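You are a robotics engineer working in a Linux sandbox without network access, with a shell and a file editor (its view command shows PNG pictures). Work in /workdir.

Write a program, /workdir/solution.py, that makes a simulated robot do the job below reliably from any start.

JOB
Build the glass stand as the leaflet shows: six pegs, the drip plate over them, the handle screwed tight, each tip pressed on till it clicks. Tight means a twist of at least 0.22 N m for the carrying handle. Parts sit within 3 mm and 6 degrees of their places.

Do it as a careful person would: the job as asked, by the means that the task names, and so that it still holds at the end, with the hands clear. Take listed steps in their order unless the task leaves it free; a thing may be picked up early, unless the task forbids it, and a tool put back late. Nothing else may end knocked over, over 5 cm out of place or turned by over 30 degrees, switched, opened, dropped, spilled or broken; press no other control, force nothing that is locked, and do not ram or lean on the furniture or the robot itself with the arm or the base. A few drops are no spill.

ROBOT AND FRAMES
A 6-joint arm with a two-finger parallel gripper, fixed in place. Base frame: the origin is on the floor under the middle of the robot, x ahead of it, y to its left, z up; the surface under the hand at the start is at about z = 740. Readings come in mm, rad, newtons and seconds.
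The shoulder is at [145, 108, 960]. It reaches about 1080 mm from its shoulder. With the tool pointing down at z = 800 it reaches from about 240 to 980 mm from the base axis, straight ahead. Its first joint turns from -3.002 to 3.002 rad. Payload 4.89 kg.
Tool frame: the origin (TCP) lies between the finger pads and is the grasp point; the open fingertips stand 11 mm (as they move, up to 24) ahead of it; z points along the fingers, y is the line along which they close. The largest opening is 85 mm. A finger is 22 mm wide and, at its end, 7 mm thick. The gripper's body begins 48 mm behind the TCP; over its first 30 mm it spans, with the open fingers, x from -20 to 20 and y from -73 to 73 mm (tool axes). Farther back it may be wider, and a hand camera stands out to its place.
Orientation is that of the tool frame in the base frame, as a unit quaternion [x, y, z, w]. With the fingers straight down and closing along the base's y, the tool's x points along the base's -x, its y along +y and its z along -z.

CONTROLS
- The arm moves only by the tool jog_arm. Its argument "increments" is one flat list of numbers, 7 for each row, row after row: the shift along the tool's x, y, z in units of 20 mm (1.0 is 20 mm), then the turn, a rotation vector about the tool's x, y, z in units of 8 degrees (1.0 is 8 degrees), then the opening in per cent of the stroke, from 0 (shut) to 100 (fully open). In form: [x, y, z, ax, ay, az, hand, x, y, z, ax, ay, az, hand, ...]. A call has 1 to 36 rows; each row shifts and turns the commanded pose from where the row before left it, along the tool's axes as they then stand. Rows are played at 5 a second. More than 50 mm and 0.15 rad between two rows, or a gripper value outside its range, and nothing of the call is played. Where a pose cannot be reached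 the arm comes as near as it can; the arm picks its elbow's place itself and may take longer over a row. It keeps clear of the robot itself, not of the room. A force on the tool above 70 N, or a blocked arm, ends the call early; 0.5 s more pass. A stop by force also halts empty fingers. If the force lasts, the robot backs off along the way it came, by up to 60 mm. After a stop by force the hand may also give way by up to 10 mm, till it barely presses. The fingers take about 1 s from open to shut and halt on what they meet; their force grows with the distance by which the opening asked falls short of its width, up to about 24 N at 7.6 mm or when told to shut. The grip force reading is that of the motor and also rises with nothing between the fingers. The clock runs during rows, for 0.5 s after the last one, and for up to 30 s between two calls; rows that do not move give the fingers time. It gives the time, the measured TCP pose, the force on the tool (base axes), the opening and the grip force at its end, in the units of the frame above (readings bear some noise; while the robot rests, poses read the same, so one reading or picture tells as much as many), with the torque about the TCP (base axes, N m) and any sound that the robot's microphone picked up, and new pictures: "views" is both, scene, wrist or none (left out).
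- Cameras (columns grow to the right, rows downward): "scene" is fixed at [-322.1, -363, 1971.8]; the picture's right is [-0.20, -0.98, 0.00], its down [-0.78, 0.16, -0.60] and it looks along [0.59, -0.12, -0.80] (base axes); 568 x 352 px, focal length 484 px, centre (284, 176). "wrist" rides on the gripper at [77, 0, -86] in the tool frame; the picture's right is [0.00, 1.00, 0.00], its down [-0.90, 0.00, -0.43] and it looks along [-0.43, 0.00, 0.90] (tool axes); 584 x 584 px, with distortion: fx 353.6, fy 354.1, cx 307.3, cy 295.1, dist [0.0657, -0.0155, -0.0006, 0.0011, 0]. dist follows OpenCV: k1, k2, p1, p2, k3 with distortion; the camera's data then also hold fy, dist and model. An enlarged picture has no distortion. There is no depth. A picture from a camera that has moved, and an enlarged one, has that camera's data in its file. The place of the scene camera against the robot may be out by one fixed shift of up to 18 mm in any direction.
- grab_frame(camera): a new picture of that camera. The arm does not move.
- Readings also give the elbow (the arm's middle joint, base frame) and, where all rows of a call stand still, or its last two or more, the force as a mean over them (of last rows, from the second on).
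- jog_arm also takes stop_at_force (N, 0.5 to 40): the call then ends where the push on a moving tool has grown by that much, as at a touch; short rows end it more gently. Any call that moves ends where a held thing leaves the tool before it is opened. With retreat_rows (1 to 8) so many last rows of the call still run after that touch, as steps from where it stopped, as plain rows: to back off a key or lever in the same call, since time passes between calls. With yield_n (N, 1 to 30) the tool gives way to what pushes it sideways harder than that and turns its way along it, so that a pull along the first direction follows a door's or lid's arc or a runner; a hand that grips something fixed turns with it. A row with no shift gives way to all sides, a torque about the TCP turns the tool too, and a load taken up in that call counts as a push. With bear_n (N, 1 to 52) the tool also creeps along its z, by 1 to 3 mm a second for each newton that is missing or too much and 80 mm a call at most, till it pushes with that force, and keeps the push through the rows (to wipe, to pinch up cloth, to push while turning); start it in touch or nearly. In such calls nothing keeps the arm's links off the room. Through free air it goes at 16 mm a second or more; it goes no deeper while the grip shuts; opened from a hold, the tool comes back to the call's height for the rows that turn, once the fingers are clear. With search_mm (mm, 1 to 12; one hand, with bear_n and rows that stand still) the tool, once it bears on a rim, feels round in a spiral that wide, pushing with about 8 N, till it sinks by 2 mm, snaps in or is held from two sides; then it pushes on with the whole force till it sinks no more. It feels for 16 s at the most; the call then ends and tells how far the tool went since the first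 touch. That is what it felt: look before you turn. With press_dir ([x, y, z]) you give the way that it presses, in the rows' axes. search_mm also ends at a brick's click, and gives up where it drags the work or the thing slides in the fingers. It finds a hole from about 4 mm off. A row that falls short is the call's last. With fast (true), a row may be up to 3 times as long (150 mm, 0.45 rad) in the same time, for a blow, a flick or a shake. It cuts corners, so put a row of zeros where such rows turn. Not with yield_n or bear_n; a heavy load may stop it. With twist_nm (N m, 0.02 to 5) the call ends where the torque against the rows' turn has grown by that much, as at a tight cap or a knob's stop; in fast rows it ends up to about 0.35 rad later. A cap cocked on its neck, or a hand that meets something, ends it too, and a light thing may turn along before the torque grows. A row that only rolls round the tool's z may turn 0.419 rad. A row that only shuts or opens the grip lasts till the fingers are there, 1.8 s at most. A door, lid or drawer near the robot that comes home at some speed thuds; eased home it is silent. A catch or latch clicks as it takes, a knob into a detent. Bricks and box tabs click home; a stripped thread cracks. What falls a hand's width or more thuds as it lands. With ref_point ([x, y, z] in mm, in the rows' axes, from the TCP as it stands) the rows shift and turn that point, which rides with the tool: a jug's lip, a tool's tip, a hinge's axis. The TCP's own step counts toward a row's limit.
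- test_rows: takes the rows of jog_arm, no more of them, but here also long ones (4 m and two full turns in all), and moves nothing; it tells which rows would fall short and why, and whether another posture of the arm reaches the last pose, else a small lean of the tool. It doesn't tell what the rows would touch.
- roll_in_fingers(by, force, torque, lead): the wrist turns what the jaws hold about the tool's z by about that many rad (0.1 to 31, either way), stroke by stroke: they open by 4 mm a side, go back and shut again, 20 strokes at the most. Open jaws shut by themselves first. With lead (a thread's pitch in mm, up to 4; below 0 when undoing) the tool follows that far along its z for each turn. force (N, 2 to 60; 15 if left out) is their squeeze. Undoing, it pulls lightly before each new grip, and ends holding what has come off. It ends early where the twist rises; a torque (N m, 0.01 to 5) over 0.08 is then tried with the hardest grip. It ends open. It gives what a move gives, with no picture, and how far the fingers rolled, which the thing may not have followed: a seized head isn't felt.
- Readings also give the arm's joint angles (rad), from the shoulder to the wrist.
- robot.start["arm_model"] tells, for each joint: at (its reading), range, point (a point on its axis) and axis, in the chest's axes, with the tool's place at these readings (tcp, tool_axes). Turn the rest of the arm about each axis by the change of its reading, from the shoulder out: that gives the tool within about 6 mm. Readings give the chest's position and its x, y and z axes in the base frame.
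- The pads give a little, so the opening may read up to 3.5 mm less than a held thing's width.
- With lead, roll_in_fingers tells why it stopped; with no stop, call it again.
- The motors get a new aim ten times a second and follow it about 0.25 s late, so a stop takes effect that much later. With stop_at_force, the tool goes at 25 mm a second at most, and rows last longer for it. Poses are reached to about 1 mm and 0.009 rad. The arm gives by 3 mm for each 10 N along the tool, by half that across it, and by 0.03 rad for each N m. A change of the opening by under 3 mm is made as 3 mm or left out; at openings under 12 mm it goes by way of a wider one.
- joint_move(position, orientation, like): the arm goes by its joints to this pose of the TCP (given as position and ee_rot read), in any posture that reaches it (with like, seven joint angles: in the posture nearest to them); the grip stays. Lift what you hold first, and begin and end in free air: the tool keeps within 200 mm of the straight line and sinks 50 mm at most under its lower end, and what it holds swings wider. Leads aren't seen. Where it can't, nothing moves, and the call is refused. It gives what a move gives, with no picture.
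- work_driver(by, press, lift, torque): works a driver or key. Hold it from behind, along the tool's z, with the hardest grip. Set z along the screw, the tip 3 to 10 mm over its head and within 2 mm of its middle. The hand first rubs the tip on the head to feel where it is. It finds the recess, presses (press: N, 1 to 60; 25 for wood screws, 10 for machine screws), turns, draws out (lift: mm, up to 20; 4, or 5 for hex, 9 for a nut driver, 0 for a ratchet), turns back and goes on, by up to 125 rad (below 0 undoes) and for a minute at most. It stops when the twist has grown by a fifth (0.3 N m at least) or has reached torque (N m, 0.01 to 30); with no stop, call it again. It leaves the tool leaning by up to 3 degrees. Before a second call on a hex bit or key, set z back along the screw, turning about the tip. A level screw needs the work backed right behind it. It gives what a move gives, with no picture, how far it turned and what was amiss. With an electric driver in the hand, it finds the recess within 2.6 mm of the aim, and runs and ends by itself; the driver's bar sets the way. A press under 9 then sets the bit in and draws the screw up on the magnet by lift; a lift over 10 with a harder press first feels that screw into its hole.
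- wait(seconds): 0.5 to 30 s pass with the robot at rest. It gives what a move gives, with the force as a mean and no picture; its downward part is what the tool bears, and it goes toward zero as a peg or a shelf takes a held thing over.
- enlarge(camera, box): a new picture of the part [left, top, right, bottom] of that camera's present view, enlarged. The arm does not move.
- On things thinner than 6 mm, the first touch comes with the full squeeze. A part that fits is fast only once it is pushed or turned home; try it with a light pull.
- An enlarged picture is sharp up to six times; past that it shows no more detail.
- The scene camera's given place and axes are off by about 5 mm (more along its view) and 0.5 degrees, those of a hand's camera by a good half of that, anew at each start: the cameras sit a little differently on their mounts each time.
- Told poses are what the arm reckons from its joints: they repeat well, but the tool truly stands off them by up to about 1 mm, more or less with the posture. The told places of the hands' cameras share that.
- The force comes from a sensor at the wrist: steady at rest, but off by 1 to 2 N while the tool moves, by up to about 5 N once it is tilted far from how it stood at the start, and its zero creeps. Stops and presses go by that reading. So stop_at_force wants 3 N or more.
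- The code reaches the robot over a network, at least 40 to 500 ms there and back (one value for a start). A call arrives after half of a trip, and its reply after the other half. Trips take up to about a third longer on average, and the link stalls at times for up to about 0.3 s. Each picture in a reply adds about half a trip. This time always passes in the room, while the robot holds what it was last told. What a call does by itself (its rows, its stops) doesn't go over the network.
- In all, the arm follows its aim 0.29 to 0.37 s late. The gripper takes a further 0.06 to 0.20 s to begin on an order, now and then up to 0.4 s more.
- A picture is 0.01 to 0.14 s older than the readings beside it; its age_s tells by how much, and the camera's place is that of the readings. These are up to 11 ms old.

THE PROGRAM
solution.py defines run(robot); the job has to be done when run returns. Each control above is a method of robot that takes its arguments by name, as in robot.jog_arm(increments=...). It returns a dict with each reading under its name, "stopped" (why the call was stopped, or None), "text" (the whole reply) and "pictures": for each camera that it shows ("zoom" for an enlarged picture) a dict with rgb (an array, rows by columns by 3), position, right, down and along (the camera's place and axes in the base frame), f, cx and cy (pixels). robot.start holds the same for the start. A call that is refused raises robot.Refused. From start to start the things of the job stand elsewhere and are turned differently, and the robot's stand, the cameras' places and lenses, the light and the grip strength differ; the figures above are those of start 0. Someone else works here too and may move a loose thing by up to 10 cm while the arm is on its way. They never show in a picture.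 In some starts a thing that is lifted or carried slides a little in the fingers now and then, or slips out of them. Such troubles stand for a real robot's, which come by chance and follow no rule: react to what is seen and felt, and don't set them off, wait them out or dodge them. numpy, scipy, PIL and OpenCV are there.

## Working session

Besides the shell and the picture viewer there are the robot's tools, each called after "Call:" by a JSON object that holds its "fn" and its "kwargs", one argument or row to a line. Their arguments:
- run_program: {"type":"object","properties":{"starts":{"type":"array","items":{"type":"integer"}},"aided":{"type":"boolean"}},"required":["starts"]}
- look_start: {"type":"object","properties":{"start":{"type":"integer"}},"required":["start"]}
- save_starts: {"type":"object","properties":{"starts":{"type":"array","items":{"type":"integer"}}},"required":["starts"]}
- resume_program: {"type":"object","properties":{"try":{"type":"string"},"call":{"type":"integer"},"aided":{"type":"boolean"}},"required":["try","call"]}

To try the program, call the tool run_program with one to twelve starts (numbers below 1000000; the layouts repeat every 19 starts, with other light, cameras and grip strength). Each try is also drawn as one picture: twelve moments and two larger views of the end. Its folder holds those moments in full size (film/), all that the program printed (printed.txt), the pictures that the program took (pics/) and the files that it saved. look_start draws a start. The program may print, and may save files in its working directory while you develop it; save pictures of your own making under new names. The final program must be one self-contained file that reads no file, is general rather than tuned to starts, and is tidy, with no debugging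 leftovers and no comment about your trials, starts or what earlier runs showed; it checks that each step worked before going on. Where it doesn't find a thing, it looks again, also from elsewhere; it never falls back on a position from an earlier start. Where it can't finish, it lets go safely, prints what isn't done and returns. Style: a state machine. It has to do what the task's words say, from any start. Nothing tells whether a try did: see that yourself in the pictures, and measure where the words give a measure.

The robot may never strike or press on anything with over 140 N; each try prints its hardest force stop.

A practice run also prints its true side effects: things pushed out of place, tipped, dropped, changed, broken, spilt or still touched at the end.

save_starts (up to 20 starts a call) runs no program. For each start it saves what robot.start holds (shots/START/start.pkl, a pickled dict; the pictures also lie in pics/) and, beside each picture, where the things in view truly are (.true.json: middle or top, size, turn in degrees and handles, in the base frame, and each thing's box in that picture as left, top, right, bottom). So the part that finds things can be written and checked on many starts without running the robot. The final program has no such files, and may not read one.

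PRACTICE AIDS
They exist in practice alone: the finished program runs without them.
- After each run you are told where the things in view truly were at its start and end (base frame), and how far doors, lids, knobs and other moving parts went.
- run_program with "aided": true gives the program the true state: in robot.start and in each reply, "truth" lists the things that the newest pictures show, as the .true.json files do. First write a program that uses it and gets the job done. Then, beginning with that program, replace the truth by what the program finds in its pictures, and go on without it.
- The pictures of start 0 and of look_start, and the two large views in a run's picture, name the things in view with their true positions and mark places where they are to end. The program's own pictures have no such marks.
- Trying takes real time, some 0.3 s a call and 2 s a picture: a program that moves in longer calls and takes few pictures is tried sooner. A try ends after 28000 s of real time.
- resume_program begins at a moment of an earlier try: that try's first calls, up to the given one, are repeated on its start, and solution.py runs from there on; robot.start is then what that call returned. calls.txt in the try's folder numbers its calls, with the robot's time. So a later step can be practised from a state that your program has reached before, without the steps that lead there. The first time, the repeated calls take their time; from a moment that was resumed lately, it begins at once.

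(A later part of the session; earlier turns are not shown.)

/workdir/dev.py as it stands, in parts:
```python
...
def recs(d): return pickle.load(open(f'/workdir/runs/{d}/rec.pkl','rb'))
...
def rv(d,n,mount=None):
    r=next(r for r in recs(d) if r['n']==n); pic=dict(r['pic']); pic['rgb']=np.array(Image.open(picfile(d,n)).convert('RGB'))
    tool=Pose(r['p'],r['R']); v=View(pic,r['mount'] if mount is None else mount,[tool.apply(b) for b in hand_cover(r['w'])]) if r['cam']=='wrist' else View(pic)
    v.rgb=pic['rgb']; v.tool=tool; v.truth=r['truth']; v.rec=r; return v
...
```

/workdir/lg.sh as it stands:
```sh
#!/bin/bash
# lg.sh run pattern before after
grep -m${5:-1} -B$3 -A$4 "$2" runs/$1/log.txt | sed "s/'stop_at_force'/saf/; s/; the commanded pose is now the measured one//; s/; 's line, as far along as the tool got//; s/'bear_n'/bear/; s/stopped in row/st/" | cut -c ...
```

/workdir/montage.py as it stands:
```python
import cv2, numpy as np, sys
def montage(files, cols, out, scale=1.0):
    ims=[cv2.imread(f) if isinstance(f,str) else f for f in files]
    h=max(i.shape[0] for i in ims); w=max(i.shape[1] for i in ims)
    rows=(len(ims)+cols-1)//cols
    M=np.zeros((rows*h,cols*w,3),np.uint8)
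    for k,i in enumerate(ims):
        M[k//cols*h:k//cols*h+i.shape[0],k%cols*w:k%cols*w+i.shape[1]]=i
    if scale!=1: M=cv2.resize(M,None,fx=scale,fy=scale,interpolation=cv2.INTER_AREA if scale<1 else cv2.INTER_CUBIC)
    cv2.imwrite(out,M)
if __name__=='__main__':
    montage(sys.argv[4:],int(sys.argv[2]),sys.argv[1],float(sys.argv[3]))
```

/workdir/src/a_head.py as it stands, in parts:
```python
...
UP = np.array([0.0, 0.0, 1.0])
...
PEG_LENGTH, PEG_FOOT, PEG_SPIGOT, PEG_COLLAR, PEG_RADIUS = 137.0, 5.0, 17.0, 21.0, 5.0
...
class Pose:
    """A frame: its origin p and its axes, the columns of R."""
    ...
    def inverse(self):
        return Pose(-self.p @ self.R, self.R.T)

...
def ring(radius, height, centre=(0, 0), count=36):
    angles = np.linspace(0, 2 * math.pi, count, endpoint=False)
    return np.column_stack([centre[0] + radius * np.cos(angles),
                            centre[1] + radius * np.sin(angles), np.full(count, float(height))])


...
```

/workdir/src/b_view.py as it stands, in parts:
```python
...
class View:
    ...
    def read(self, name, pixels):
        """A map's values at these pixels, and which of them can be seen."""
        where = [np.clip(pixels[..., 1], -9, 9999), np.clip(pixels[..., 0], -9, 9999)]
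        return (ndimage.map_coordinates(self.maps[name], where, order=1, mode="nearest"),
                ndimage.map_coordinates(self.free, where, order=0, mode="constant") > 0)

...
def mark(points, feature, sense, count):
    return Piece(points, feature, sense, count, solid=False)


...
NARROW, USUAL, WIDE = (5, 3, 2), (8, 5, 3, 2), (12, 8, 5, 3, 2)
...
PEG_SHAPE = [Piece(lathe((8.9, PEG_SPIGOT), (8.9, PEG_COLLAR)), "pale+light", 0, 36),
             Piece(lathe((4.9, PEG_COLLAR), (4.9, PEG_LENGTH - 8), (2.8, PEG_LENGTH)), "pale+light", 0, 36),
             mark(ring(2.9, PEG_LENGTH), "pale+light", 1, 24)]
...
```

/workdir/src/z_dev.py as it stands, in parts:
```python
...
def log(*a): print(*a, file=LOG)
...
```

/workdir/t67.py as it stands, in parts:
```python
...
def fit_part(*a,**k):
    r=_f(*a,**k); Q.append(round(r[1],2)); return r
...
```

View /workdir/runs/027_start182/film.png

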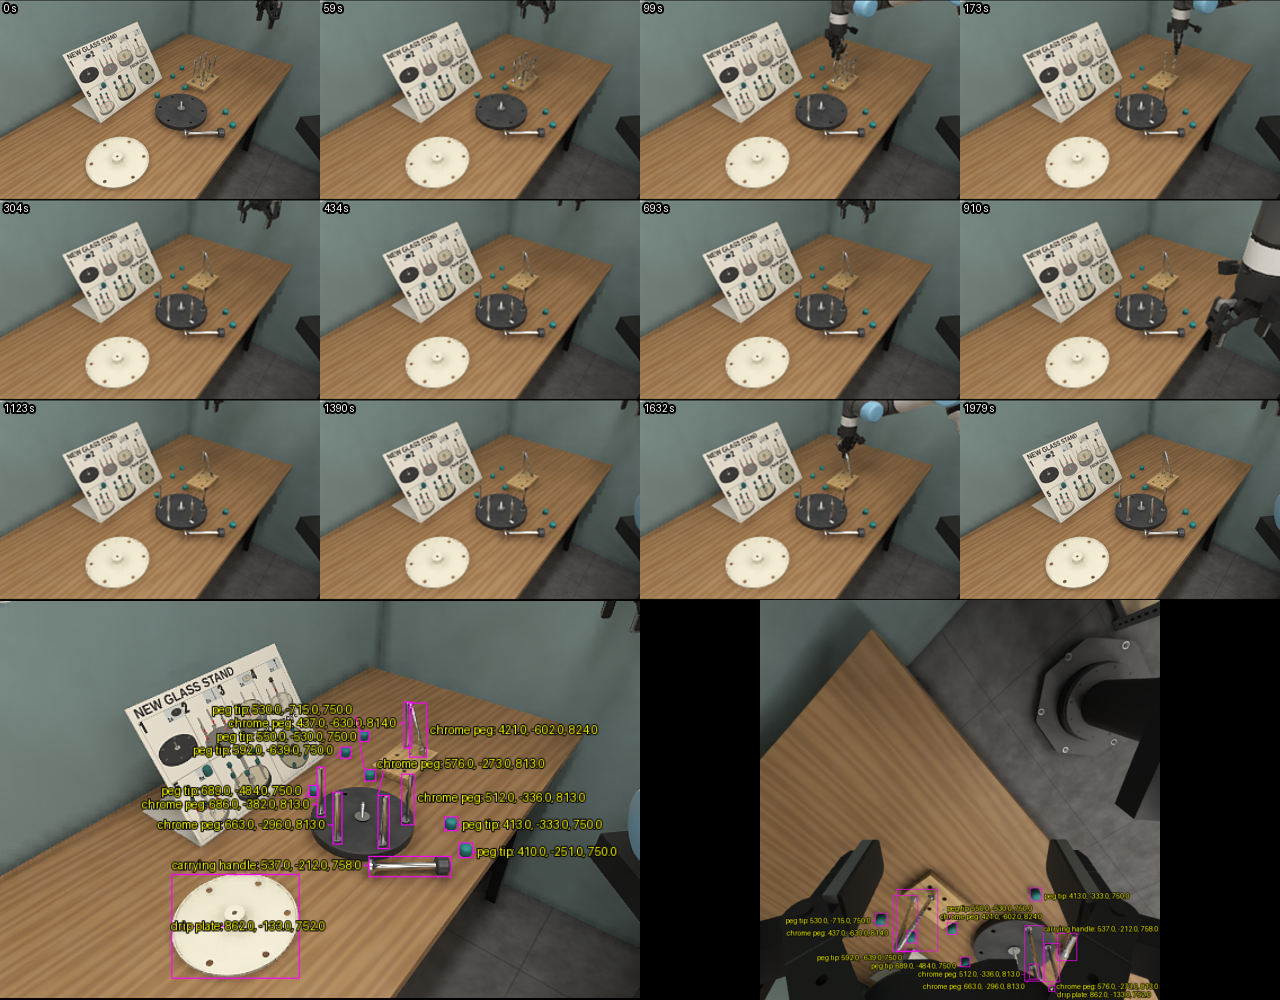

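```bash
cd /workdir; W=230 ./lg.sh 027_start191 'TROUBLE' 14 12; cat > t71.py <<'E'
import glob,re,collections,numpy as np
R=collections.defaultdict(list)
for d in sorted(glob.glob('runs/02[567]_*')):
    L=open(d+'/log.txt').read().split('\n'); i=0
    while i<len(L):
        if L[i].endswith(' pic'):
            blk=[]
            j=i+1
            while j<len(L) and L[j].startswith('  fit') and not L[j].startswith('  fit ?') and not L[j].startswith('  fitted'): blk.append(L[j]); j+=1
            if len(blk)==4:
                kind=re.match(r'  fit (.*?) q',blk[0]).group(1)
                q=[float(re.search(r' q([\d.]+)',b).group(1)) for b in blk]
                t=[np.array(re.search(r'tool\[(.*?)\]',b).group(1).split(),float) for b in blk]
                far=[k for k in range(1,4) if np.linalg.norm(t[k]-t[0])>3]
                R[kind].append((round(max([q[k] for k in far],default=0)-q[0],2),d[5:],L[i].split()[0],q,[x.round(1).tolist() for x in t]))
        i+=1
for k,v in R.items():
    print(k,len(v),'q0 min',sorted(x[3][0] for x in v)[:8],'med',np.median([x[3][0] for x in v]))
    for x in sorted(v,reverse=True)[:7]: print('   ',x)
E
python3 t71.py
cat > t72.py <<'E'
from dev import *
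ims=[]
for n in (93,105,108):
    try: v=rv('027_start182',n)
    except StopIteration: continue
    ims.append(cv2.resize(v.rgb[150:584,120:500,::-1],None,fx=1.5,fy=1.5,interpolation=cv2.INTER_CUBIC))
cv2.imwrite('v1.png',np.hstack(ims))
E
python3 t72.py
```

```text
  #145 [234.0] 13r g100  p[184.8, -622.9, 1099.9] F[0.3, 0.3, 0.4] Tz-0.01 w85.1 j6 -1.876 
  #146 pic
  fitted {'peg': [0, 1, 2, 3, 4, 5], 'drip plate': [], 'handle': [], 'tip': []} loose [('drip plate', 743, -129, 752, 0), ('handle', 318, -473, 759, 91), ('tip', 501, -711, 750, 0), ('tip', 153, -523, 750, 0), ('tip', 213, -504, 7
== fetch #146 [234.0] drip plate[ 743. -129.  752.]
  #148 [238.4] 2r g100  p[185.8, -624.1, 1099.8] F[0.2, 0.6, 0.5] Tz-0.01 w85.1 j6 -1.876 
  #149 [245.0] 30r g71  p[743.0, -129.1, 898.5] F[-0.5, 0.3, 0.4] Tz0.0 w60.5 j6 -1.031 
  #150 pic
  fit drip plate q1.00 d[0.16 0.35 0.  ] tool[ -0.47  -0.05 158.84] ax[-1.28  3.79] 
  #151 [247.2] 7r g71  p[743.4, -128.9, 810.3] F[-0.2, 0.4, 0.4] Tz0.01 w60.5 j6 -1.031 
  #152 [248.2] 2r g71  p[743.4, -128.2, 810.5] F[0.5, 0.2, 0.5] Tz-0.01 w60.5 j6 -1.028 
  #153 [250.7] 9r g71 {saf: 5} p[743.6, -128.4, 769.2] F[0.0, 0.3, 0.5] Tz0.01 w60.5 j6 -1.028 
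  #154 [252.5] 2r g0  p[743.5, -128.4, 769.0] F[0.1, 0.0, 0.6] Tz-0.01 w36.1 j6 -1.028 
== set_plate #154 [252.5] 
  #156 [254.9] 36r g0  p[743.4, -128.3, 874.8] F[0.3, 0.6, -0.4] Tz0.0 w0.0 j6 -1.028 st 8: the held thing left the tool
!! TROUBLE set_plate the arm did not get where it was sent (st 8: the held thing left the tool)
== recover #156 [254.9] 
  #157 [256.4] 2r g21  p[743.4, -128.3, 874.9] F[0.4, 0.6, -0.4] Tz0.0 w18.0 j6 -1.028 
  #158 [258.8] 9r g21  p[742.6, -128.0, 1099.8] F[0.5, 0.2, -0.4] Tz-0.01 w18.0 j6 -1.028 
== survey #158 [258.8] 
  #160 [259.9] 2r g21  p[743.6, -128.0, 1099.9] F[0.1, 0.6, 0.1] Tz0.0 w18.0 j6 -1.026 
  #161 [262.8] 11r g100  p[628.4, -168.7, 1099.7] F[0.1, 0.8, 0.4] Tz-0.01 w85.1 j6 -1.824 
  #162 pic
  #164 [266.1] 13r g100  p[536.6, -369.0, 1099.2] F[0.5, 0.5, 0.5] Tz-0.01 w85.1 j6 -1.85 
  #165 pic
  #167 [269.5] 13r g100  p[383.0, -527.0, 1099.1] F[0.5, 0.4, -0.5] Tz-0.01 w85.1 j6 -1.871 
  #168 pic
  #170 [272.9] 13r g100  p[185.4, -623.6, 1099.0] F[0.6, 0.8, 0.0] Tz0.01 w85.1 j6 -1.871 
peg 141 q0 min [0.52, 0.56, 0.59, 0.65, 0.69, 0.77, 0.78, 0.79] med 0.97
    (0.39, '026_start166', '#52', [0.59, 0.98, 0.7, 0.66], [[1.5, 0.2, 123.8], [-0.7, 0.2, 128.7], [-3.6, 0.2, 135.8], [-6.2, 0.3, 141.5]])
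    (0.05, '027_start182', '#781', [0.56, 0.61, 0.44, 0.48], [[1.5, 0.2, 124.3], [-1.2, 0.4, 130.2], [-1.9, -0.5, 135.8], [0.6, -1.1, 144.2]])
    (0.04, '027_start182', '#784', [0.52, 0.49, 0.56, 0.35], [[-0.0, 0.0, 130.0], [-2.0, -0.4, 136.6], [-3.4, -0.5, 141.6], [0.4, 0.4, 151.6]])
    (0.03, '027_start182', '#105', [0.65, 0.68, 0.58, 0.35], [[0.8, 0.2, 121.6], [-2.7, 0.5, 129.9], [-6.2, 1.0, 137.1], [5.5, -0.1, 143.6]])
    (-0.03, '027_start184', '#80', [0.82, 0.79, 0.66, 0.45], [[-1.2, -0.3, 122.5], [-4.6, -0.1, 129.9], [-7.1, -0.0, 136.5], [3.2, -0.1, 144.2]])
    (-0.03, '026_start178', '#64', [0.8, 0.7, 0.77, 0.55], [[-0.7, 0.4, 122.3], [-2.9, 0.4, 127.6], [-5.8, 0.3, 134.3], [-9.6, 0.8, 144.5]])
    (-0.06, '027_start181', '#63', [0.81, 0.75, 0.67, 0.47], [[-0.2, -0.4, 123.0], [-3.2, -0.6, 129.2], [-6.0, -0.4, 136.2], [3.0, -0.2, 146.3]])
drip plate 23 q0 min [0.67, 0.73, 0.75, 0.75, 0.75, 0.76, 0.76, 0.76] med 0.78
    (-0.25, '026_start173', '#151', [0.8, 0.8, 0.55, 0.09], [[-0.6, -0.3, 31.4], [-0.6, -0.3, 31.4], [-0.4, -0.5, 34.6], [-0.3, 3.1, 49.8]])
    (-0.44, '027_start184', '#161', [0.75, 0.74, 0.31, 0.19], [[0.2, 0.1, 36.8], [0.2, 0.1, 36.8], [-1.9, 0.4, 46.4], [-0.0, 3.0, 58.7]])
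    (-0.52, '027_start191', '#184', [0.82, 0.83, 0.3, 0.11], [[-0.3, -0.3, 33.0], [-0.3, -0.3, 33.0], [0.5, -0.6, 38.0], [-1.0, 2.8, 51.6]])
    (-0.54, '027_start181', '#149', [0.67, 0.44, 0.13, 0.08], [[0.0, -0.5, 28.5], [0.1, -0.2, 31.0], [-2.6, 1.0, 39.2], [-0.5, -0.2, 48.8]])
    (-0.56, '027_start184', '#158', [0.81, 0.8, 0.79, 0.25], [[0.4, -0.1, 35.9], [0.3, -0.1, 36.0], [0.3, -0.1, 36.0], [-2.2, 0.9, 45.7]])
    (-0.56, '026_start170', '#151', [0.73, 0.72, 0.17, 0.07], [[0.8, -0.3, 29.0], [0.7, -0.3, 29.0], [-1.9, 0.3, 38.5], [1.1, -1.1, 48.2]])
    (-0.57, '027_start185', '#155', [0.77, 0.77, 0.2, 0.09], [[-0.2, 0.2, 28.3], [-0.2, 0.2, 28.3], [-2.9, -0.9, 39.2], [-0.9, 2.0, 49.0]])
handle 46 q0 min [0.48, 0.48, 0.48, 0.51, 0.52, 0.53, 0.53, 0.54] med 0.625
    (0.06, '026_start179', '#210', [0.48, 0.54, 0.32, 0.33], [[78.6, -0.4, 38.4], [84.4, -0.9, 40.6], [95.0, -0.8, 45.6], [97.7, -1.0, 49.6]])
    (0.0, '026_start172', '#189', [0.6, 0.6, 0.47, 0.28], [[61.1, -0.4, 44.5], [64.2, -0.1, 44.8], [73.5, -0.9, 49.6], [80.6, -0.9, 55.8]])
    (-0.02, '026_start165', '#189', [0.51, 0.57, 0.45, 0.49], [[0.3, 0.0, 144.4], [0.1, 0.1, 145.3], [-2.5, 0.9, 154.6], [-5.1, 1.4, 164.0]])
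    (-0.03, '026_start179', '#231', [0.52, 0.55, 0.49, 0.49], [[-1.1, -0.2, 144.7], [-1.3, 0.0, 145.0], [-4.8, 1.0, 156.3], [-6.3, 1.3, 161.7]])
    (-0.04, '026_start171', '#198', [0.53, 0.55, 0.49, 0.43], [[-0.7, 0.1, 144.3], [-0.9, 0.1, 144.7], [-2.6, -0.4, 150.1], [-5.5, -1.0, 159.6]])
    (-0.05, '026_start180', '#184', [0.62, 0.57, 0.4, 0.26], [[61.5, 0.5, 44.5], [63.0, -0.7, 51.0], [73.3, -0.8, 58.1], [78.8, -1.1, 63.5]])
    (-0.05, '026_start172', '#186', [0.48, 0.43, 0.37, 0.38], [[60.8, -0.2, 45.4], [62.6, -0.5, 52.2], [72.8, -0.2, 60.2], [78.6, -0.2, 65.3]])
tip 132 q0 min [0.57, 0.59, 0.64, 0.64, 0.64, 0.64, 0.67, 0.67] med 0.77
    (0.05, '026_start171', '#295', [0.68, 0.73, 0.31, 0.33], [[0.7, -0.0, 25.5], [-1.5, -0.0, 28.1], [1.6, 0.1, 41.9], [2.6, -0.4, 46.4]])
    (0.01, '026_start180', '#282', [0.64, 0.65, 0.58, 0.59], [[-0.0, 0.2, 27.6], [-2.2, 0.3, 30.1], [2.9, 0.4, 41.7], [-1.0, 0.2, 50.2]])
    (0.0, '027_start191', '#319', [0.68, 0.64, 0.68, 0.56], [[-0.1, 0.1, 26.1], [-3.2, -0.1, 29.5], [2.2, -0.1, 39.3], [-1.0, 0.0, 48.9]])
    (0.0, '027_start190', '#318', [0.68, 0.68, 0.41, 0.35], [[-1.0, -0.2, 26.3], [-3.7, -0.1, 29.6], [1.1, -0.4, 42.0], [-2.6, 0.2, 49.8]])
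    (-0.02, '027_start191', '#386', [0.73, 0.5, 0.71, 0.67], [[0.2, -0.4, 26.1], [-2.1, 0.0, 29.4], [1.5, -0.1, 41.7], [-1.9, 0.0, 48.6]])
    (-0.02, '026_start172', '#356', [0.74, 0.7, 0.62, 0.72], [[0.2, -0.1, 26.4], [-1.8, -0.4, 28.9], [0.9, 0.6, 42.5], [1.2, 0.8, 49.6]])
    (-0.02, '026_start165', '#276', [0.68, 0.59, 0.62, 0.66], [[1.0, 0.3, 25.2], [-2.2, -0.1, 29.0], [1.5, 0.3, 42.1], [-1.9, 0.4, 46.4]])
```

View /workdir/v1.png

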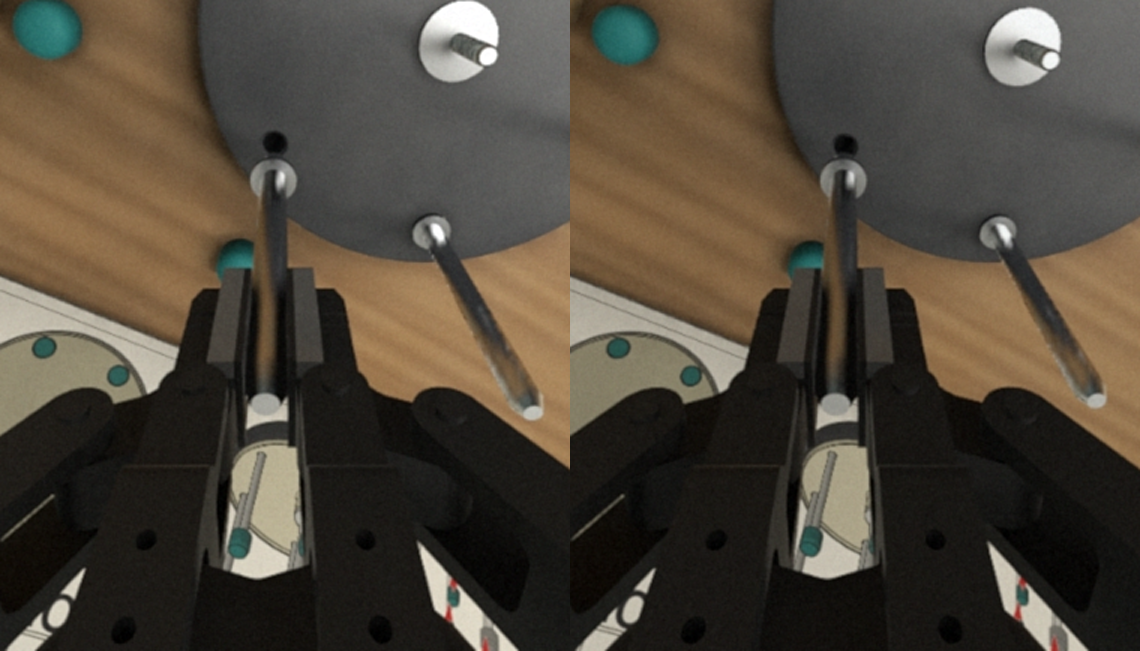

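```bash
cd /workdir; cat > t73.py <<'E'
import glob,re,collections,numpy as np
for d in sorted(glob.glob('runs/01[3-9]_*')+glob.glob('runs/02*')):
    try: L=open(d+'/log.txt').read().split('\n')
    except Exception: continue
    i=0; st=''; out=[]
    for i,l in enumerate(L):
        if l.startswith('=='): st=l.split()[1]
        if 'left the tool' in l and l.startswith('  #'): out.append(('SLIP',st,l.split()[0],re.search(r'st\w* in row \d+',l).group(0),re.search(r'p\[(.*?)\]',l).group(1)))
        if 'has left the fingers' in l: out.append(('LEFT',st))
        if 'TEST DROP' in l: out.append('test')
        if l.endswith(' pic') and st.startswith('set_'):
            blk=[]; j=i+1
            while j<len(L) and L[j].startswith('  fit') and not L[j].startswith('  fit ?') and not L[j].startswith('  fitted'): blk.append(L[j]); j+=1
            if not blk: continue
            kind=re.match(r'  fit (.*?) q',blk[0]).group(1)
            q=[float(re.search(r' q([\d.]+)',b).group(1)) for b in blk]; k=int(np.argmax(np.array(q)-0.07*np.arange(len(q))))
            m=re.search(r'tool\[(.*?)\]',blk[k])
            if not m: continue
            t=np.array(m.group(1).split(),float); dd=np.array(re.search(r' d\[(.*?)\]',blk[k]).group(1).split(),float)-[0,0,7*k]
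            if np.linalg.norm(dd)>3.2 or q[k]<0.45: out.append((kind,l.split()[0],q[k],dd.round(1).tolist()))
    if out: print(d[5:],out)
E
python3 t73.py | cut -c1-420
```

```text
013_start39 [('handle', '#184', 0.68, [-2.9, 5.6, 3.1])]
013_start45 [('handle', '#212', 0.49, [-3.4, 0.8, 3.9]), ('handle', '#246', 0.64, [-3.5, 1.1, 4.9]), ('handle', '#278', 0.47, [-0.9, -0.3, 3.1]), ('handle', '#308', 0.45, [-1.0, -0.2, 3.1]), ('handle', '#338', 0.5, [-1.9, 0.1, 3.4]), ('handle', '#369', 0.57, [-2.5, 0.4, 4.0]), ('handle', '#402', 0.55, [-0.9, 0.4, 3.5])]
013_start47 [('handle', '#184', 0.49, [-3.0, 2.0, 4.0]), ('handle', '#186', 0.42, [-1.2, 0.5, 0.0]), ('handle', '#216', 0.49, [-4.2, 2.2, 3.3]), ('SLIP', 'set_down', '#249', 'stopped in row 6', '377.7, -277.4, 891.8'), ('handle', '#289', 0.41, [-1.2, 0.1, 4.2]), ('handle', '#321', 0.29, [-2.0, 0.8, 0.9]), ('handle', '#364', 0.52, [-2.4, 1.4, 4.6]), ('handle', '#397', 0.59, [-0.9, -0.3, 4.3])]
014_start49 [('handle', '#208', 0.59, [-0.3, 0.6, 4.3])]
014_start50 [('handle', '#179', 0.62, [0.9, 6.6, 5.5])]
014_start52 [('handle', '#181', 0.6, [-3.6, 2.2, 5.2])]
014_start53 [('SLIP', 'recover', '#334', 'stopped in row 6', '508.5, -251.4, 843.8')]
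014_start54 [('handle', '#215', 0.59, [-1.8, 0.5, 3.1])]
014_start56 [('handle', '#179', 0.56, [-6.2, 3.0, 5.3])]
014_start62 [('handle', '#179', 0.67, [3.3, -0.2, 2.5])]
014_start64 [('handle', '#259', 0.65, [-3.3, 6.2, -0.9])]
017_start69 [('handle', '#178', 0.6, [1.0, 5.6, 4.4]), ('handle', '#180', 0.8, [-0.1, -4.6, -2.0]), ('handle', '#182', 0.73, [-0.0, 4.4, 1.1]), ('handle', '#217', 0.6, [1.5, 5.6, 3.0])]
017_start71 [('handle', '#185', 0.64, [-7.3, 3.8, 5.9])]
017_start72 [('peg', '#79', 0.95, [0.5, -0.1, -3.2]), ('handle', '#181', 0.54, [0.2, 0.2, 3.7])]
017_start73 [('handle', '#194', 0.53, [-2.5, 4.3, 3.8]), ('handle', '#196', 0.49, [-1.4, 3.6, 1.3]), ('handle', '#198', 0.44, [-0.2, 0.4, 0.4])]
018_start57 ['test', 'test', ('peg', '#152', 0.89, [3.3, 0.9, -3.4])]
018_start58 ['test', 'test', ('peg', '#151', 0.97, [4.3, 0.4, -2.7])]
018_start59 ['test', 'test', ('peg', '#148', 0.97, [3.1, 0.6, -2.9])]
018_start60 ['test', 'test', ('peg', '#152', 0.85, [3.5, 1.1, -2.3])]
019_start57 ['test']
019_start58 ['test']
019_start59 ['test']
019_start60 ['test']
020_start118 [('handle', '#188', 0.52, [-3.0, 0.4, 2.9])]
020_start120 [('handle', '#188', 0.68, [2.8, -1.5, -1.6])]
020_start122 [('handle', '#215', 0.78, [-4.4, -0.3, 2.6])]
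020_start123 [('handle', '#182', 0.47, [-3.2, -2.4, 3.4])]
023_start124 [('handle', '#181', 0.67, [-5.1, 0.6, 1.8])]
023_start126 [('handle', '#184', 0.62, [0.8, 3.4, 3.4])]
023_start128 [('handle', '#179', 0.52, [2.3, -1.6, 2.4])]
023_start130 [('handle', '#196', 0.65, [-1.3, 2.3, 3.7])]
024_start150 ['test', 'test', 'test', 'test', ('SLIP', 'set_down', '#457', 'stopped in row 11', '445.5, -489.6, 862.8')]
024_start151 ['test', 'test', ('handle', '#237', 0.63, [-2.7, 1.1, 3.6]), 'test', 'test']
024_start152 ['test', 'test', ('handle', '#243', 0.63, [2.8, -4.6, -1.0]), 'test']
024_start153 ['test', 'test', ('handle', '#241', 0.68, [-0.4, -2.7, 2.1]), 'test', 'test']
024_start154 ['test', 'test']
025_start155 [('handle', '#183', 0.61, [1.9, -2.8, -0.9])]
025_start158 [('handle', '#205', 0.71, [3.8, -2.1, -0.4])]
025_start159 [('handle', '#194', 0.38, [-4.8, -4.3, -0.5]), ('handle', '#196', 0.42, [0.2, -0.2, -0.6])]
025_start160 [('SLIP', 'set_down', '#187', 'stopped in row 8', '357.3, -206.7, 859.6')]
025_start161 [('drip plate', '#153', 0.81, [0.2, -0.2, -3.8]), ('handle', '#183', 0.61, [-4.0, 0.1, 3.2]), ('handle', '#215', 0.64, [-4.5, 0.4, 1.6])]
025_start164 [('handle', '#204', 0.62, [0.2, -1.2, 3.7])]
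026_start166 [('peg', '#52', 0.98, [1.2, 0.2, -6.4]), ('SLIP', 'set_down', '#184', 'stopped in row 5', '706.6, -320.2, 838.5'), ('handle', '#210', 0.57, [1.8, -2.3, 2.2])]
026_start167 [('handle', '#181', 0.54, [-1.7, 2.3, 3.0])]
026_start168 [('handle', '#181', 0.58, [-1.9, 3.0, 3.6])]
026_start171 [('handle', '#184', 0.69, [2.1, -3.7, -1.6])]
026_start172 [('handle', '#186', 0.48, [-6.0, -3.7, 3.9])]
026_start173 [('handle', '#178', 0.65, [-1.2, 1.2, 3.7])]
026_start179 [('handle', '#210', 0.48, [-3.2, 4.7, 3.2]), ('handle', '#213', 0.62, [0.5, -0.1, 3.3])]
026_start180 [('handle', '#184', 0.62, [-6.4, 0.5, 3.6]), ('tip', '#367', 0.57, [-0.3, 0.6, 3.2])]
027_start181 [('handle', '#177', 0.71, [-2.6, -0.8, 3.0])]
027_start183 [('handle', '#180', 0.79, [-0.3, -1.7, 3.2])]
027_start184 [('drip plate', '#158', 0.81, [-0.2, 0.3, -5.5])]
027_start185 [('handle', '#184', 0.84, [-1.5, 2.7, 3.8])]
027_start186 [('handle', '#182', 0.82, [-0.2, 0.4, 3.3])]
027_start187 [('handle', '#189', 0.79, [-1.0, 1.8, 3.7])]
027_start190 [('handle', '#179', 0.93, [1.7, -3.1, -1.3])]
027_start191 [('SLIP', 'set_plate', '#156', 'stopped in row 8', '743.4, -128.3, 874.8'), ('handle', '#214', 0.67, [-0.8, -0.2, 3.1])]
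```

```bash
cd /workdir; cat > t74.py <<'E'
import glob,re,collections,numpy as np
S=[]
for d in sorted(glob.glob('runs/017_*')+glob.glob('runs/02*')):
    try: txt=open(d+'/log.txt').read()
    except Exception: continue
    S.append((*[round(float(x)) for x in re.search(r'p\[(.*?)\]',txt).group(1).split(',')],d[10:]))
    for seg in re.findall(r'== set_(?:peg|plate|handle|tip).*?(?=\n==)',txt,re.S):
        f=re.findall(r"'stop_at_force': (\d+)\} p\[.*?, ([\d.]+)\] F\[.*?, ([-\d.]+)\]",seg)
        if len(f)>1 or 'search' in seg: print(d[5:],seg.split('\n')[0],f,'search' in seg, 'pics',seg.count(' pic'))
import math
print(sorted((round(math.degrees(math.atan2(s[1],s[0]))),round(math.hypot(s[0],s[1])),s[2],s[3]) for s in S)[:12])
print(sorted((round(math.degrees(math.atan2(s[1],s[0]))),round(math.hypot(s[0],s[1])),s[2],s[3]) for s in S)[-6:])
E
python3 t74.py | cut -c1-400
```

```text
017_start68 == set_plate #152 [294.9]  [('5', '822.5', '-1.3'), ('12', '795.4', '-1.1')] False pics 1
017_start69 == set_plate #145 [258.1]  [('5', '808.9', '-1.2'), ('5', '796.3', '0.2')] False pics 1
017_start70 == set_plate #155 [324.6]  [('5', '807.8', '-1.3'), ('5', '795.9', '-0.1')] False pics 1
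017_start71 == set_plate #152 [255.4]  [('5', '807.1', '-1.7'), ('5', '795.6', '0.0')] False pics 1
017_start72 == set_plate #148 [265.6]  [('5', '806.6', '-1.3'), ('5', '794.9', '-0.2')] False pics 1
017_start73 == set_plate #147 [285.3]  [('5', '807.0', '-2.0'), ('5', '795.3', '-0.5')] False pics 1
017_start74 == set_plate #148 [270.1]  [('5', '807.0', '-1.3'), ('5', '795.3', '0.3')] False pics 1
017_start83 == set_plate #150 [257.0]  [('5', '806.8', '-1.3'), ('5', '794.6', '0.6')] False pics 1
020_start114 == set_plate #146 [275.6]  [('5', '806.3', '-1.8'), ('5', '795.1', '3.3')] False pics 1
020_start115 == set_plate #148 [287.4]  [('5', '809.3', '-1.2'), ('5', '796.8', '-0.4')] False pics 1
020_start116 == set_plate #144 [252.5]  [('5', '806.8', '-1.3'), ('5', '794.8', '-0.1')] False pics 1
020_start117 == set_plate #148 [283.3]  [('5', '822.5', '-1.8'), ('12', '795.2', '3.7')] False pics 1
020_start118 == set_plate #151 [274.5]  [('5', '827.9', '-0.8'), ('12', '826.2', '-2.7'), ('5', '792.6', '1.7')] True pics 1
020_start119 == set_plate #152 [284.8]  [('5', '829.6', '-1.9'), ('12', '795.3', '-0.9')] False pics 1
020_start120 == set_plate #156 [283.4]  [('5', '809.0', '-1.3'), ('12', '794.7', '0.7')] False pics 1
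020_start121 == set_plate #144 [259.5]  [('5', '805.9', '-1.6'), ('5', '794.9', '1.5')] False pics 1
020_start122 == set_plate #147 [292.3]  [('5', '828.2', '-1.1'), ('12', '794.8', '2.3')] False pics 1
020_start123 == set_plate #149 [261.6]  [('5', '807.5', '-1.7'), ('5', '795.4', '1.0')] False pics 1
020_start123 == set_handle #193 [344.8]  [('5', '944.7', '-0.1'), ('5', '939.6', '0.6')] False pics 2
023_start124 == set_plate #147 [255.0]  [('5', '807.5', '-1.5'), ('5', '795.5', '0.1')] False pics 1
023_start125 == set_plate #151 [255.3]  [('5', '807.1', '-0.9'), ('5', '795.2', '3.8')] False pics 1
023_start126 == set_plate #153 [258.6]  [('5', '807.4', '-1.8'), ('5', '795.7', '-0.6')] False pics 1
023_start127 == set_plate #155 [278.8]  [('5', '805.9', '-2.0'), ('5', '794.5', '-2.1')] False pics 1
023_start128 == set_plate #147 [273.8]  [('5', '808.2', '-1.9'), ('5', '795.9', '-1.0')] False pics 1
023_start129 == set_plate #153 [275.0]  [('5', '807.0', '-1.3'), ('5', '795.5', '3.2')] False pics 1
023_start130 == set_plate #163 [309.9]  [('5', '812.1', '-1.8'), ('5', '800.4', '0.1')] False pics 1
023_start131 == set_plate #151 [278.1]  [('5', '828.3', '0.5'), ('12', '795.1', '0.1')] False pics 1
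023_start132 == set_plate #159 [270.6]  [('5', '806.8', '-0.8'), ('5', '795.4', '0.4')] False pics 1
023_start141 == set_plate #148 [256.3]  [('5', '808.1', '-0.7'), ('5', '796.0', '4.8')] False pics 1
024_start150 == set_plate #180 [387.1]  [('5', '805.9', '-0.6'), ('5', '795.4', '1.1')] False pics 1
024_start151 == set_plate #176 [304.9]  [('5', '806.1', '-0.4'), ('5', '795.1', '3.9')] False pics 1
024_start152 == set_plate #179 [338.4]  [('5', '807.4', '-1.8'), ('5', '795.2', '5.7')] False pics 1
024_start153 == set_plate #178 [304.8]  [('5', '809.1', '-0.8'), ('5', '803.0', '-2.4'), ('12', '796.5', '3.1')] False pics 1
024_start154 == set_plate #174 [321.2]  [('5', '807.6', '-1.6'), ('5', '795.6', '1.6')] False pics 1
025_start155 == set_plate #150 [261.2]  [('5', '808.5', '-1.4'), ('5', '796.3', '3.7')] False pics 1
025_start156 == set_plate #153 [256.5]  [('5', '809.8', '-0.9'), ('5', '797.1', '1.7')] False pics 1
025_start157 == set_plate #148 [268.0]  [('5', '806.5', '-2.6'), ('5', '795.5', '-2.2')] False pics 1
025_start158 == set_plate #168 [291.1]  [('5', '807.9', '-1.1'), ('5', '801.3', '0.0'), ('12', '801.2', '1.3'), ('5', '798.4', '1.8')] True pics 1
025_start159 == set_plate #149 [246.6]  [('5', '807.5', '-1.0'), ('5', '795.6', '1.1')] False pics 1
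025_start160 == set_plate #157 [267.4]  [('5', '806.7', '-1.9'), ('5', '795.4', '2.5')] False pics 1
025_start161 == set_plate #149 [276.3]  [('5', '811.9', '-0.4'), ('5', '800.5', '0.1')] False pics 1
025_start162 == set_plate #151 [302.1]  [('5', '806.3', '-0.8'), ('5', '794.7', '4.9')] False pics 1
025_start163 == set_plate #148 [268.3]  [('5', '807.7', '-1.6'), ('5', '796.0', '-1.2')] False pics 1
025_start164 == set_plate #145 [272.7]  [('5', '809.3', '-1.2'), ('5', '796.6', '-0.6')] False pics 1
026_start165 == set_plate #154 [273.7]  [('5', '807.6', '-2.2'), ('5', '796.1', '-1.1')] False pics 1
026_start166 == set_plate #154 [250.4]  [('5', '807.3', '-1.5'), ('5', '795.0', '-0.7')] False pics 1
026_start167 == set_plate #147 [280.1]  [('5', '807.0', '-1.1'), ('5', '795.3', '3.4')] False pics 1
026_start168 == set_plate #148 [260.5]  [('5', '805.9', '-0.2'), ('5', '794.7', '-1.6')] False pics 1
026_start169 == set_plate #148 [318.4]  [('5', '806.6', '-0.8'), ('5', '794.9', '0.8')] False pics 1
026_start170 == set_plate #147 [269.3]  [('5', '808.3', '-2.4'), ('5', '795.9', '1.9')] False pics 1
026_start171 == set_plate #150 [288.8]  [('5', '807.3', '-0.8'), ('5', '795.5', '-0.1')] False pics 1
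026_start172 == set_plate #153 [264.8]  [('5', '806.2', '-1.8'), ('5', '794.4', '1.6')] False pics 1
026_start173 == set_plate #147 [276.9]  [('5', '809.3', '-1.6'), ('5', '798.0', '0.9')] False pics 1
026_start178 == set_plate #150 [263.7]  [('5', '806.3', '-0.8'), ('5', '794.8', '0.4')] False pics 1
026_start179 == set_plate #154 [300.4]  [('5', '807.8', '-1.9'), ('5', '795.6', '-0.8')] False pics 1
026_start180 == set_plate #151 [322.6]  [('5', '806.6', '-0.7'), ('5', '795.0', '0.9')] False pics 1
027_start181 == set_plate #145 [294.6]  [('5', '807.0', '-1.9'), ('5', '795.8', '0.0')] False pics 1
027_start182 == set_peg #102 [178.4]  [('5', '885.1', '1.2'), ('12', '884.5', '0.7'), ('5', '882.9', '2.1'), ('20', '873.2', '17.5')] True pics 2
027_start183 == set_plate #148 [256.1]  [('5', '806.1', '-1.2'), ('5', '794.5', '-0.2')] False pics 1
027_start184 == set_plate #154 [361.8]  [('5', '815.4', '-1.4'), ('5', '802.4', '0.7')] False pics 2
027_start185 == set_plate #151 [283.2]  [('5', '807.6', '-1.7'), ('5', '795.9', '-1.1')] False pics 1
027_start186 == set_plate #149 [278.9]  [('5', '806.9', '-1.1'), ('5', '795.6', '3.7')] False pics 1
027_start187 == set_plate #156 [276.5]  [('5', '806.2', '-1.2'), ('5', '794.9', '0.2')] False pics 1
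027_start188 == set_plate #148 [272.4]  [('5', '807.9', '-0.7'), ('5', '796.1', '0.0')] False pics 1
027_start189 == set_plate #192 [340.9]  [('5', '807.3', '-1.7'), ('5', '794.7', '3.2')] False pics 1
027_start190 == set_plate #145 [255.2]  [('5', '805.6', '-1.1'), ('5', '794.2', '-0.9')] False pics 1
027_start191 == set_plate #180 [292.4]  [('5', '812.1', '-1.4'), ('5', '799.7', '0.3')] False pics 1
[(-95, 560, 1100, 'tart158'), (-95, 561, 1100, 'tart118'), (-90, 494, 1100, 'tart186'), (-90, 550, 1100, 'tart116'), (-89, 560, 1100, 'tart120'), (-88, 503, 1100, 'tart70'), (-88, 559, 1100, 'tart165'), (-87, 567, 1100, 'tart154'), (-85, 445, 1027, 'tart192'), (-82, 488, 1100, 'tart185'), (-82, 594, 1100, 'tart169'), (-79, 470, 1100, 'tart179')]
[(-6, 561, 1100, 'tart131'), (-6, 606, 1100, 'tart122'), (-5, 560, 1100, 'tart191'), (-5, 567, 1100, 'tart153'), (-3, 606, 1100, 'tart123'), (6, 561, 1100, 'tart68')]
```

View /workdir/runs/027_start192/film.png

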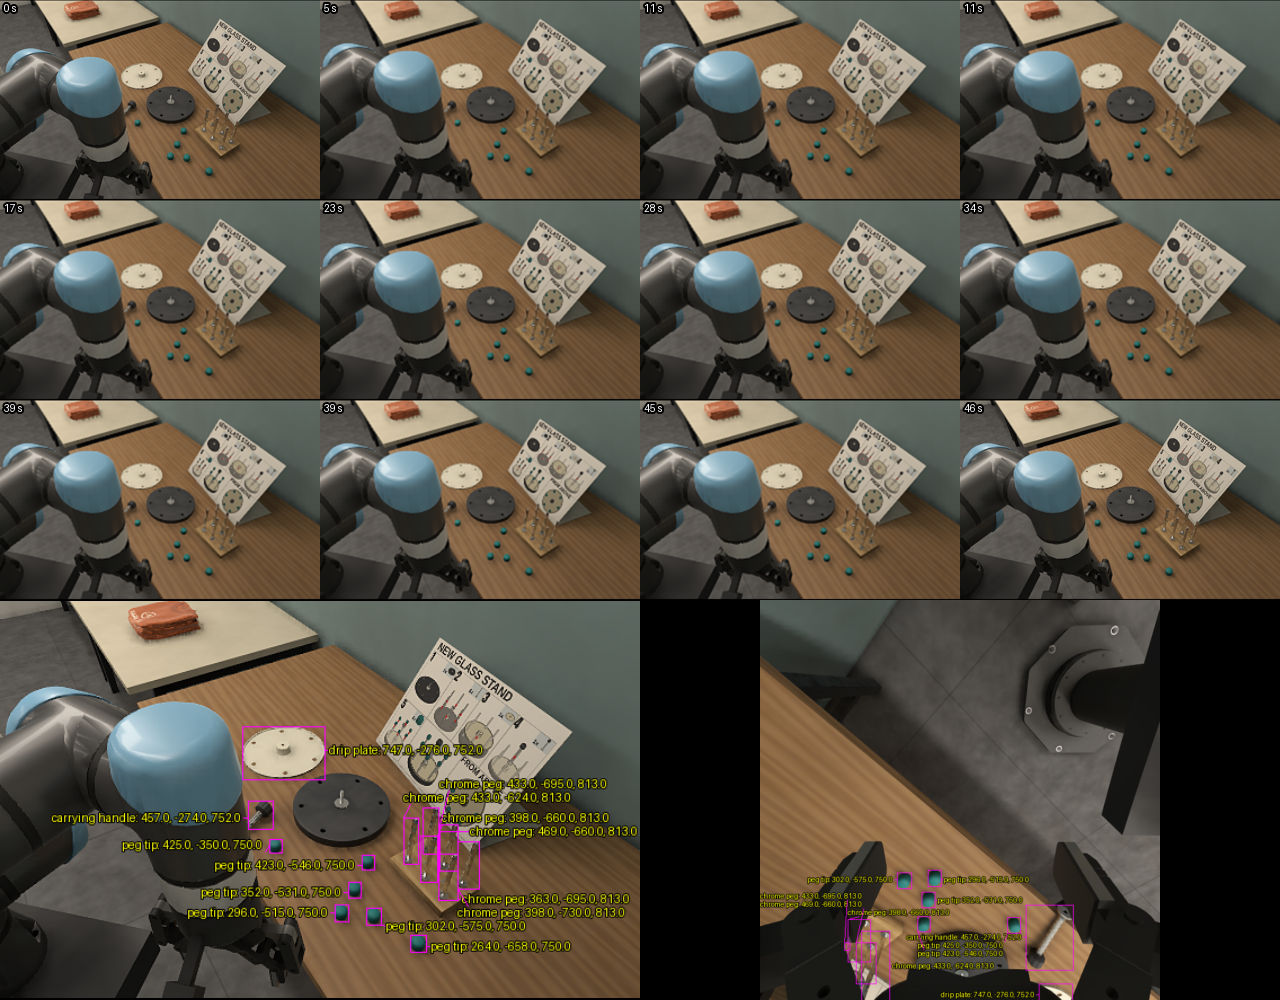

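```bash
cd /workdir; cat > t75.py <<'E'
from dev import *
import dev
from multiprocessing import Pool
V={'cur':PEG_SHAPE,
   'toplight':PEG_SHAPE[:2]+[mark(ring(2.9,PEG_LENGTH),'light',1,24)],
   'top0':PEG_SHAPE[:2]+[mark(ring(2.9,PEG_LENGTH),'pale+light',0,24)]}
def one(d):
    out=[]
    for r in recs(d):
        if r['state']=='set_peg' and r['hold'] and abs(r['hold'][1][2]-123)<1.5:
            v=rv(d,r['n']); hold=Pose(r['hold'][1],r['hold'][2]); ex=v.tool@hold; res={}
            for name,shape in V.items():
                F=[]
                for sag,sp in ((0,NARROW),(0,USUAL),(0,WIDE),(-7,WIDE),(7,WIDE),(14,WIDE)):
                    p,q=fit_part([v],shape,Pose(ex.p-sag*UP,ex.R),(2,.5,3,.005,.05,0),123,sp); h=v.tool.inverse()@p
                    F.append((q,*(h.p-hold.p)))
                res[name]=np.array(F)
            out.append((d,r['n'],res))
    return out
if __name__=='__main__':
    with Pool(2) as p: O=sum(p.map(one,[d[5:] for d in sorted(glob.glob('runs/02[03567]_*'))],chunksize=1),[])
    pickle.dump(O,open('/tmp/t75.pkl','wb'))
    print(len(O))
    for name in V:
        A=np.array([o[2][name] for o in O])
        for k,sp in enumerate(('N','U','W')):
            print(name,sp,'q pct',np.percentile(A[:,k,0],[0,1,5,50]),'|dz|',np.percentile(abs(A[:,k,3]),[50,95,99,100]),'|dx|',np.percentile(abs(A[:,k,1]),[50,95,99,100]))
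        best0=A[:,:3,0].max(1); far=np.where(np.abs(A[:,3:,3])>3,A[:,3:,0],0).max(1); m=far-best0
        print('  margins',[(O[i][0][4:],O[i][1],round(m[i],2),round(best0[i],2)) for i in np.argsort(-m)[:6]])
E
time python3 t75.py; python3 - <<'E'
import json,glob
for f in sorted(glob.glob('/workdir/runs/027_start192/pics/*.json'))[:2]: print(f,open(f).read()[:400])
E
```

```text
318
cur N q pct [0.51 0.75 0.8  0.97] |dz| [0.76 1.84 2.15 2.26] |dx| [0.81 1.33 1.51 1.82]
cur U q pct [0.56 0.76 0.8  0.97] |dz| [0.76 1.83 2.18 2.43] |dx| [0.81 1.32 1.5  1.82]
cur W q pct [0.56 0.75 0.8  0.97] |dz| [0.76 1.84 2.17 2.3 ] |dx| [0.81 1.32 1.5  1.82]
  margins [('start166', 52, np.float64(0.4), np.float64(0.59)), ('start182', 781, np.float64(0.05), np.float64(0.56)), ('start178', 64, np.float64(-0.03), np.float64(0.8)), ('start184', 80, np.float64(-0.03), np.float64(0.82)), ('start115', 111, np.float64(-0.05), np.float64(0.75)), ('start181', 63, np.float64(-0.06), np.float64(0.81))]
toplight N q pct [0.52 0.76 0.8  0.97] |dz| [0.28 0.97 2.02 2.77] |dx| [0.99 1.53 1.68 1.87]
toplight U q pct [0.54 0.75 0.8  0.97] |dz| [0.28 0.99 2.1  2.72] |dx| [0.99 1.52 1.68 1.86]
toplight W q pct [0.54 0.77 0.8  0.97] |dz| [0.28 1.   2.41 6.71] |dx| [0.99 1.52 1.69 1.85]
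  margins [('start182', 781, np.float64(0.1), np.float64(0.54)), ('start163', 80, np.float64(0.02), np.float64(0.89)), ('start118', 53, np.float64(0.0), np.float64(1.0)), ('start166', 52, np.float64(0.0), np.float64(0.98)), ('start130', 122, np.float64(-0.01), np.float64(0.77)), ('start115', 111, np.float64(-0.04), np.float64(0.75))]
top0 N q pct [0.6  0.88 0.92 0.97] |dz| [0.69 1.8  2.07 2.16] |dx| [0.83 1.33 1.51 2.  ]
top0 U q pct [0.6  0.88 0.92 0.97] |dz| [0.7  1.8  2.07 2.2 ] |dx| [0.82 1.33 1.53 1.99]
top0 W q pct [0.6  0.87 0.92 0.97] |dz| [0.7  1.8  2.07 2.19] |dx| [0.83 1.33 1.51 1.99]
  margins [('start166', 52, np.float64(0.32), np.float64(0.67)), ('start182', 781, np.float64(0.03), np.float64(0.6)), ('start116', 92, np.float64(-0.07), np.float64(0.87)), ('start189', 64, np.float64(-0.09), np.float64(0.9)), ('start172', 49, np.float64(-0.1), np.float64(0.97)), ('start166', 82, np.float64(-0.11), np.float64(0.94))]
/workdir/runs/027_start192/pics/000_scene.json {"position": [-178.4, -580.0, 1496.0], "right": [0.2168, -0.9762, 0.0], "down": [-0.6738, -0.1496, -0.7236], "along": [0.7064, 0.1569, -0.6902], "f": 406.4, "cx": 284.0, "cy": 176.0, "age_s": 0.048}
/workdir/runs/027_start192/pics/000_wrist.json {"position": [-40.9, -443.6, 1103.9], "right": [0.0009, 1.0, 0.0019], "down": [0.9026, -0.0017, 0.4305], "along": [0.4305, 0.0013, -0.9026], "f": 353.6, "cx": 307.3, "cy": 295.1, "fy": 354.1, "dist": [0.0657, -0.0155, -0.0006, 0.0011, 0], "model": "radial", "age_s": 0.05}
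real	1m21.079s
user	2m37.989s
sys	0m0.573s
```

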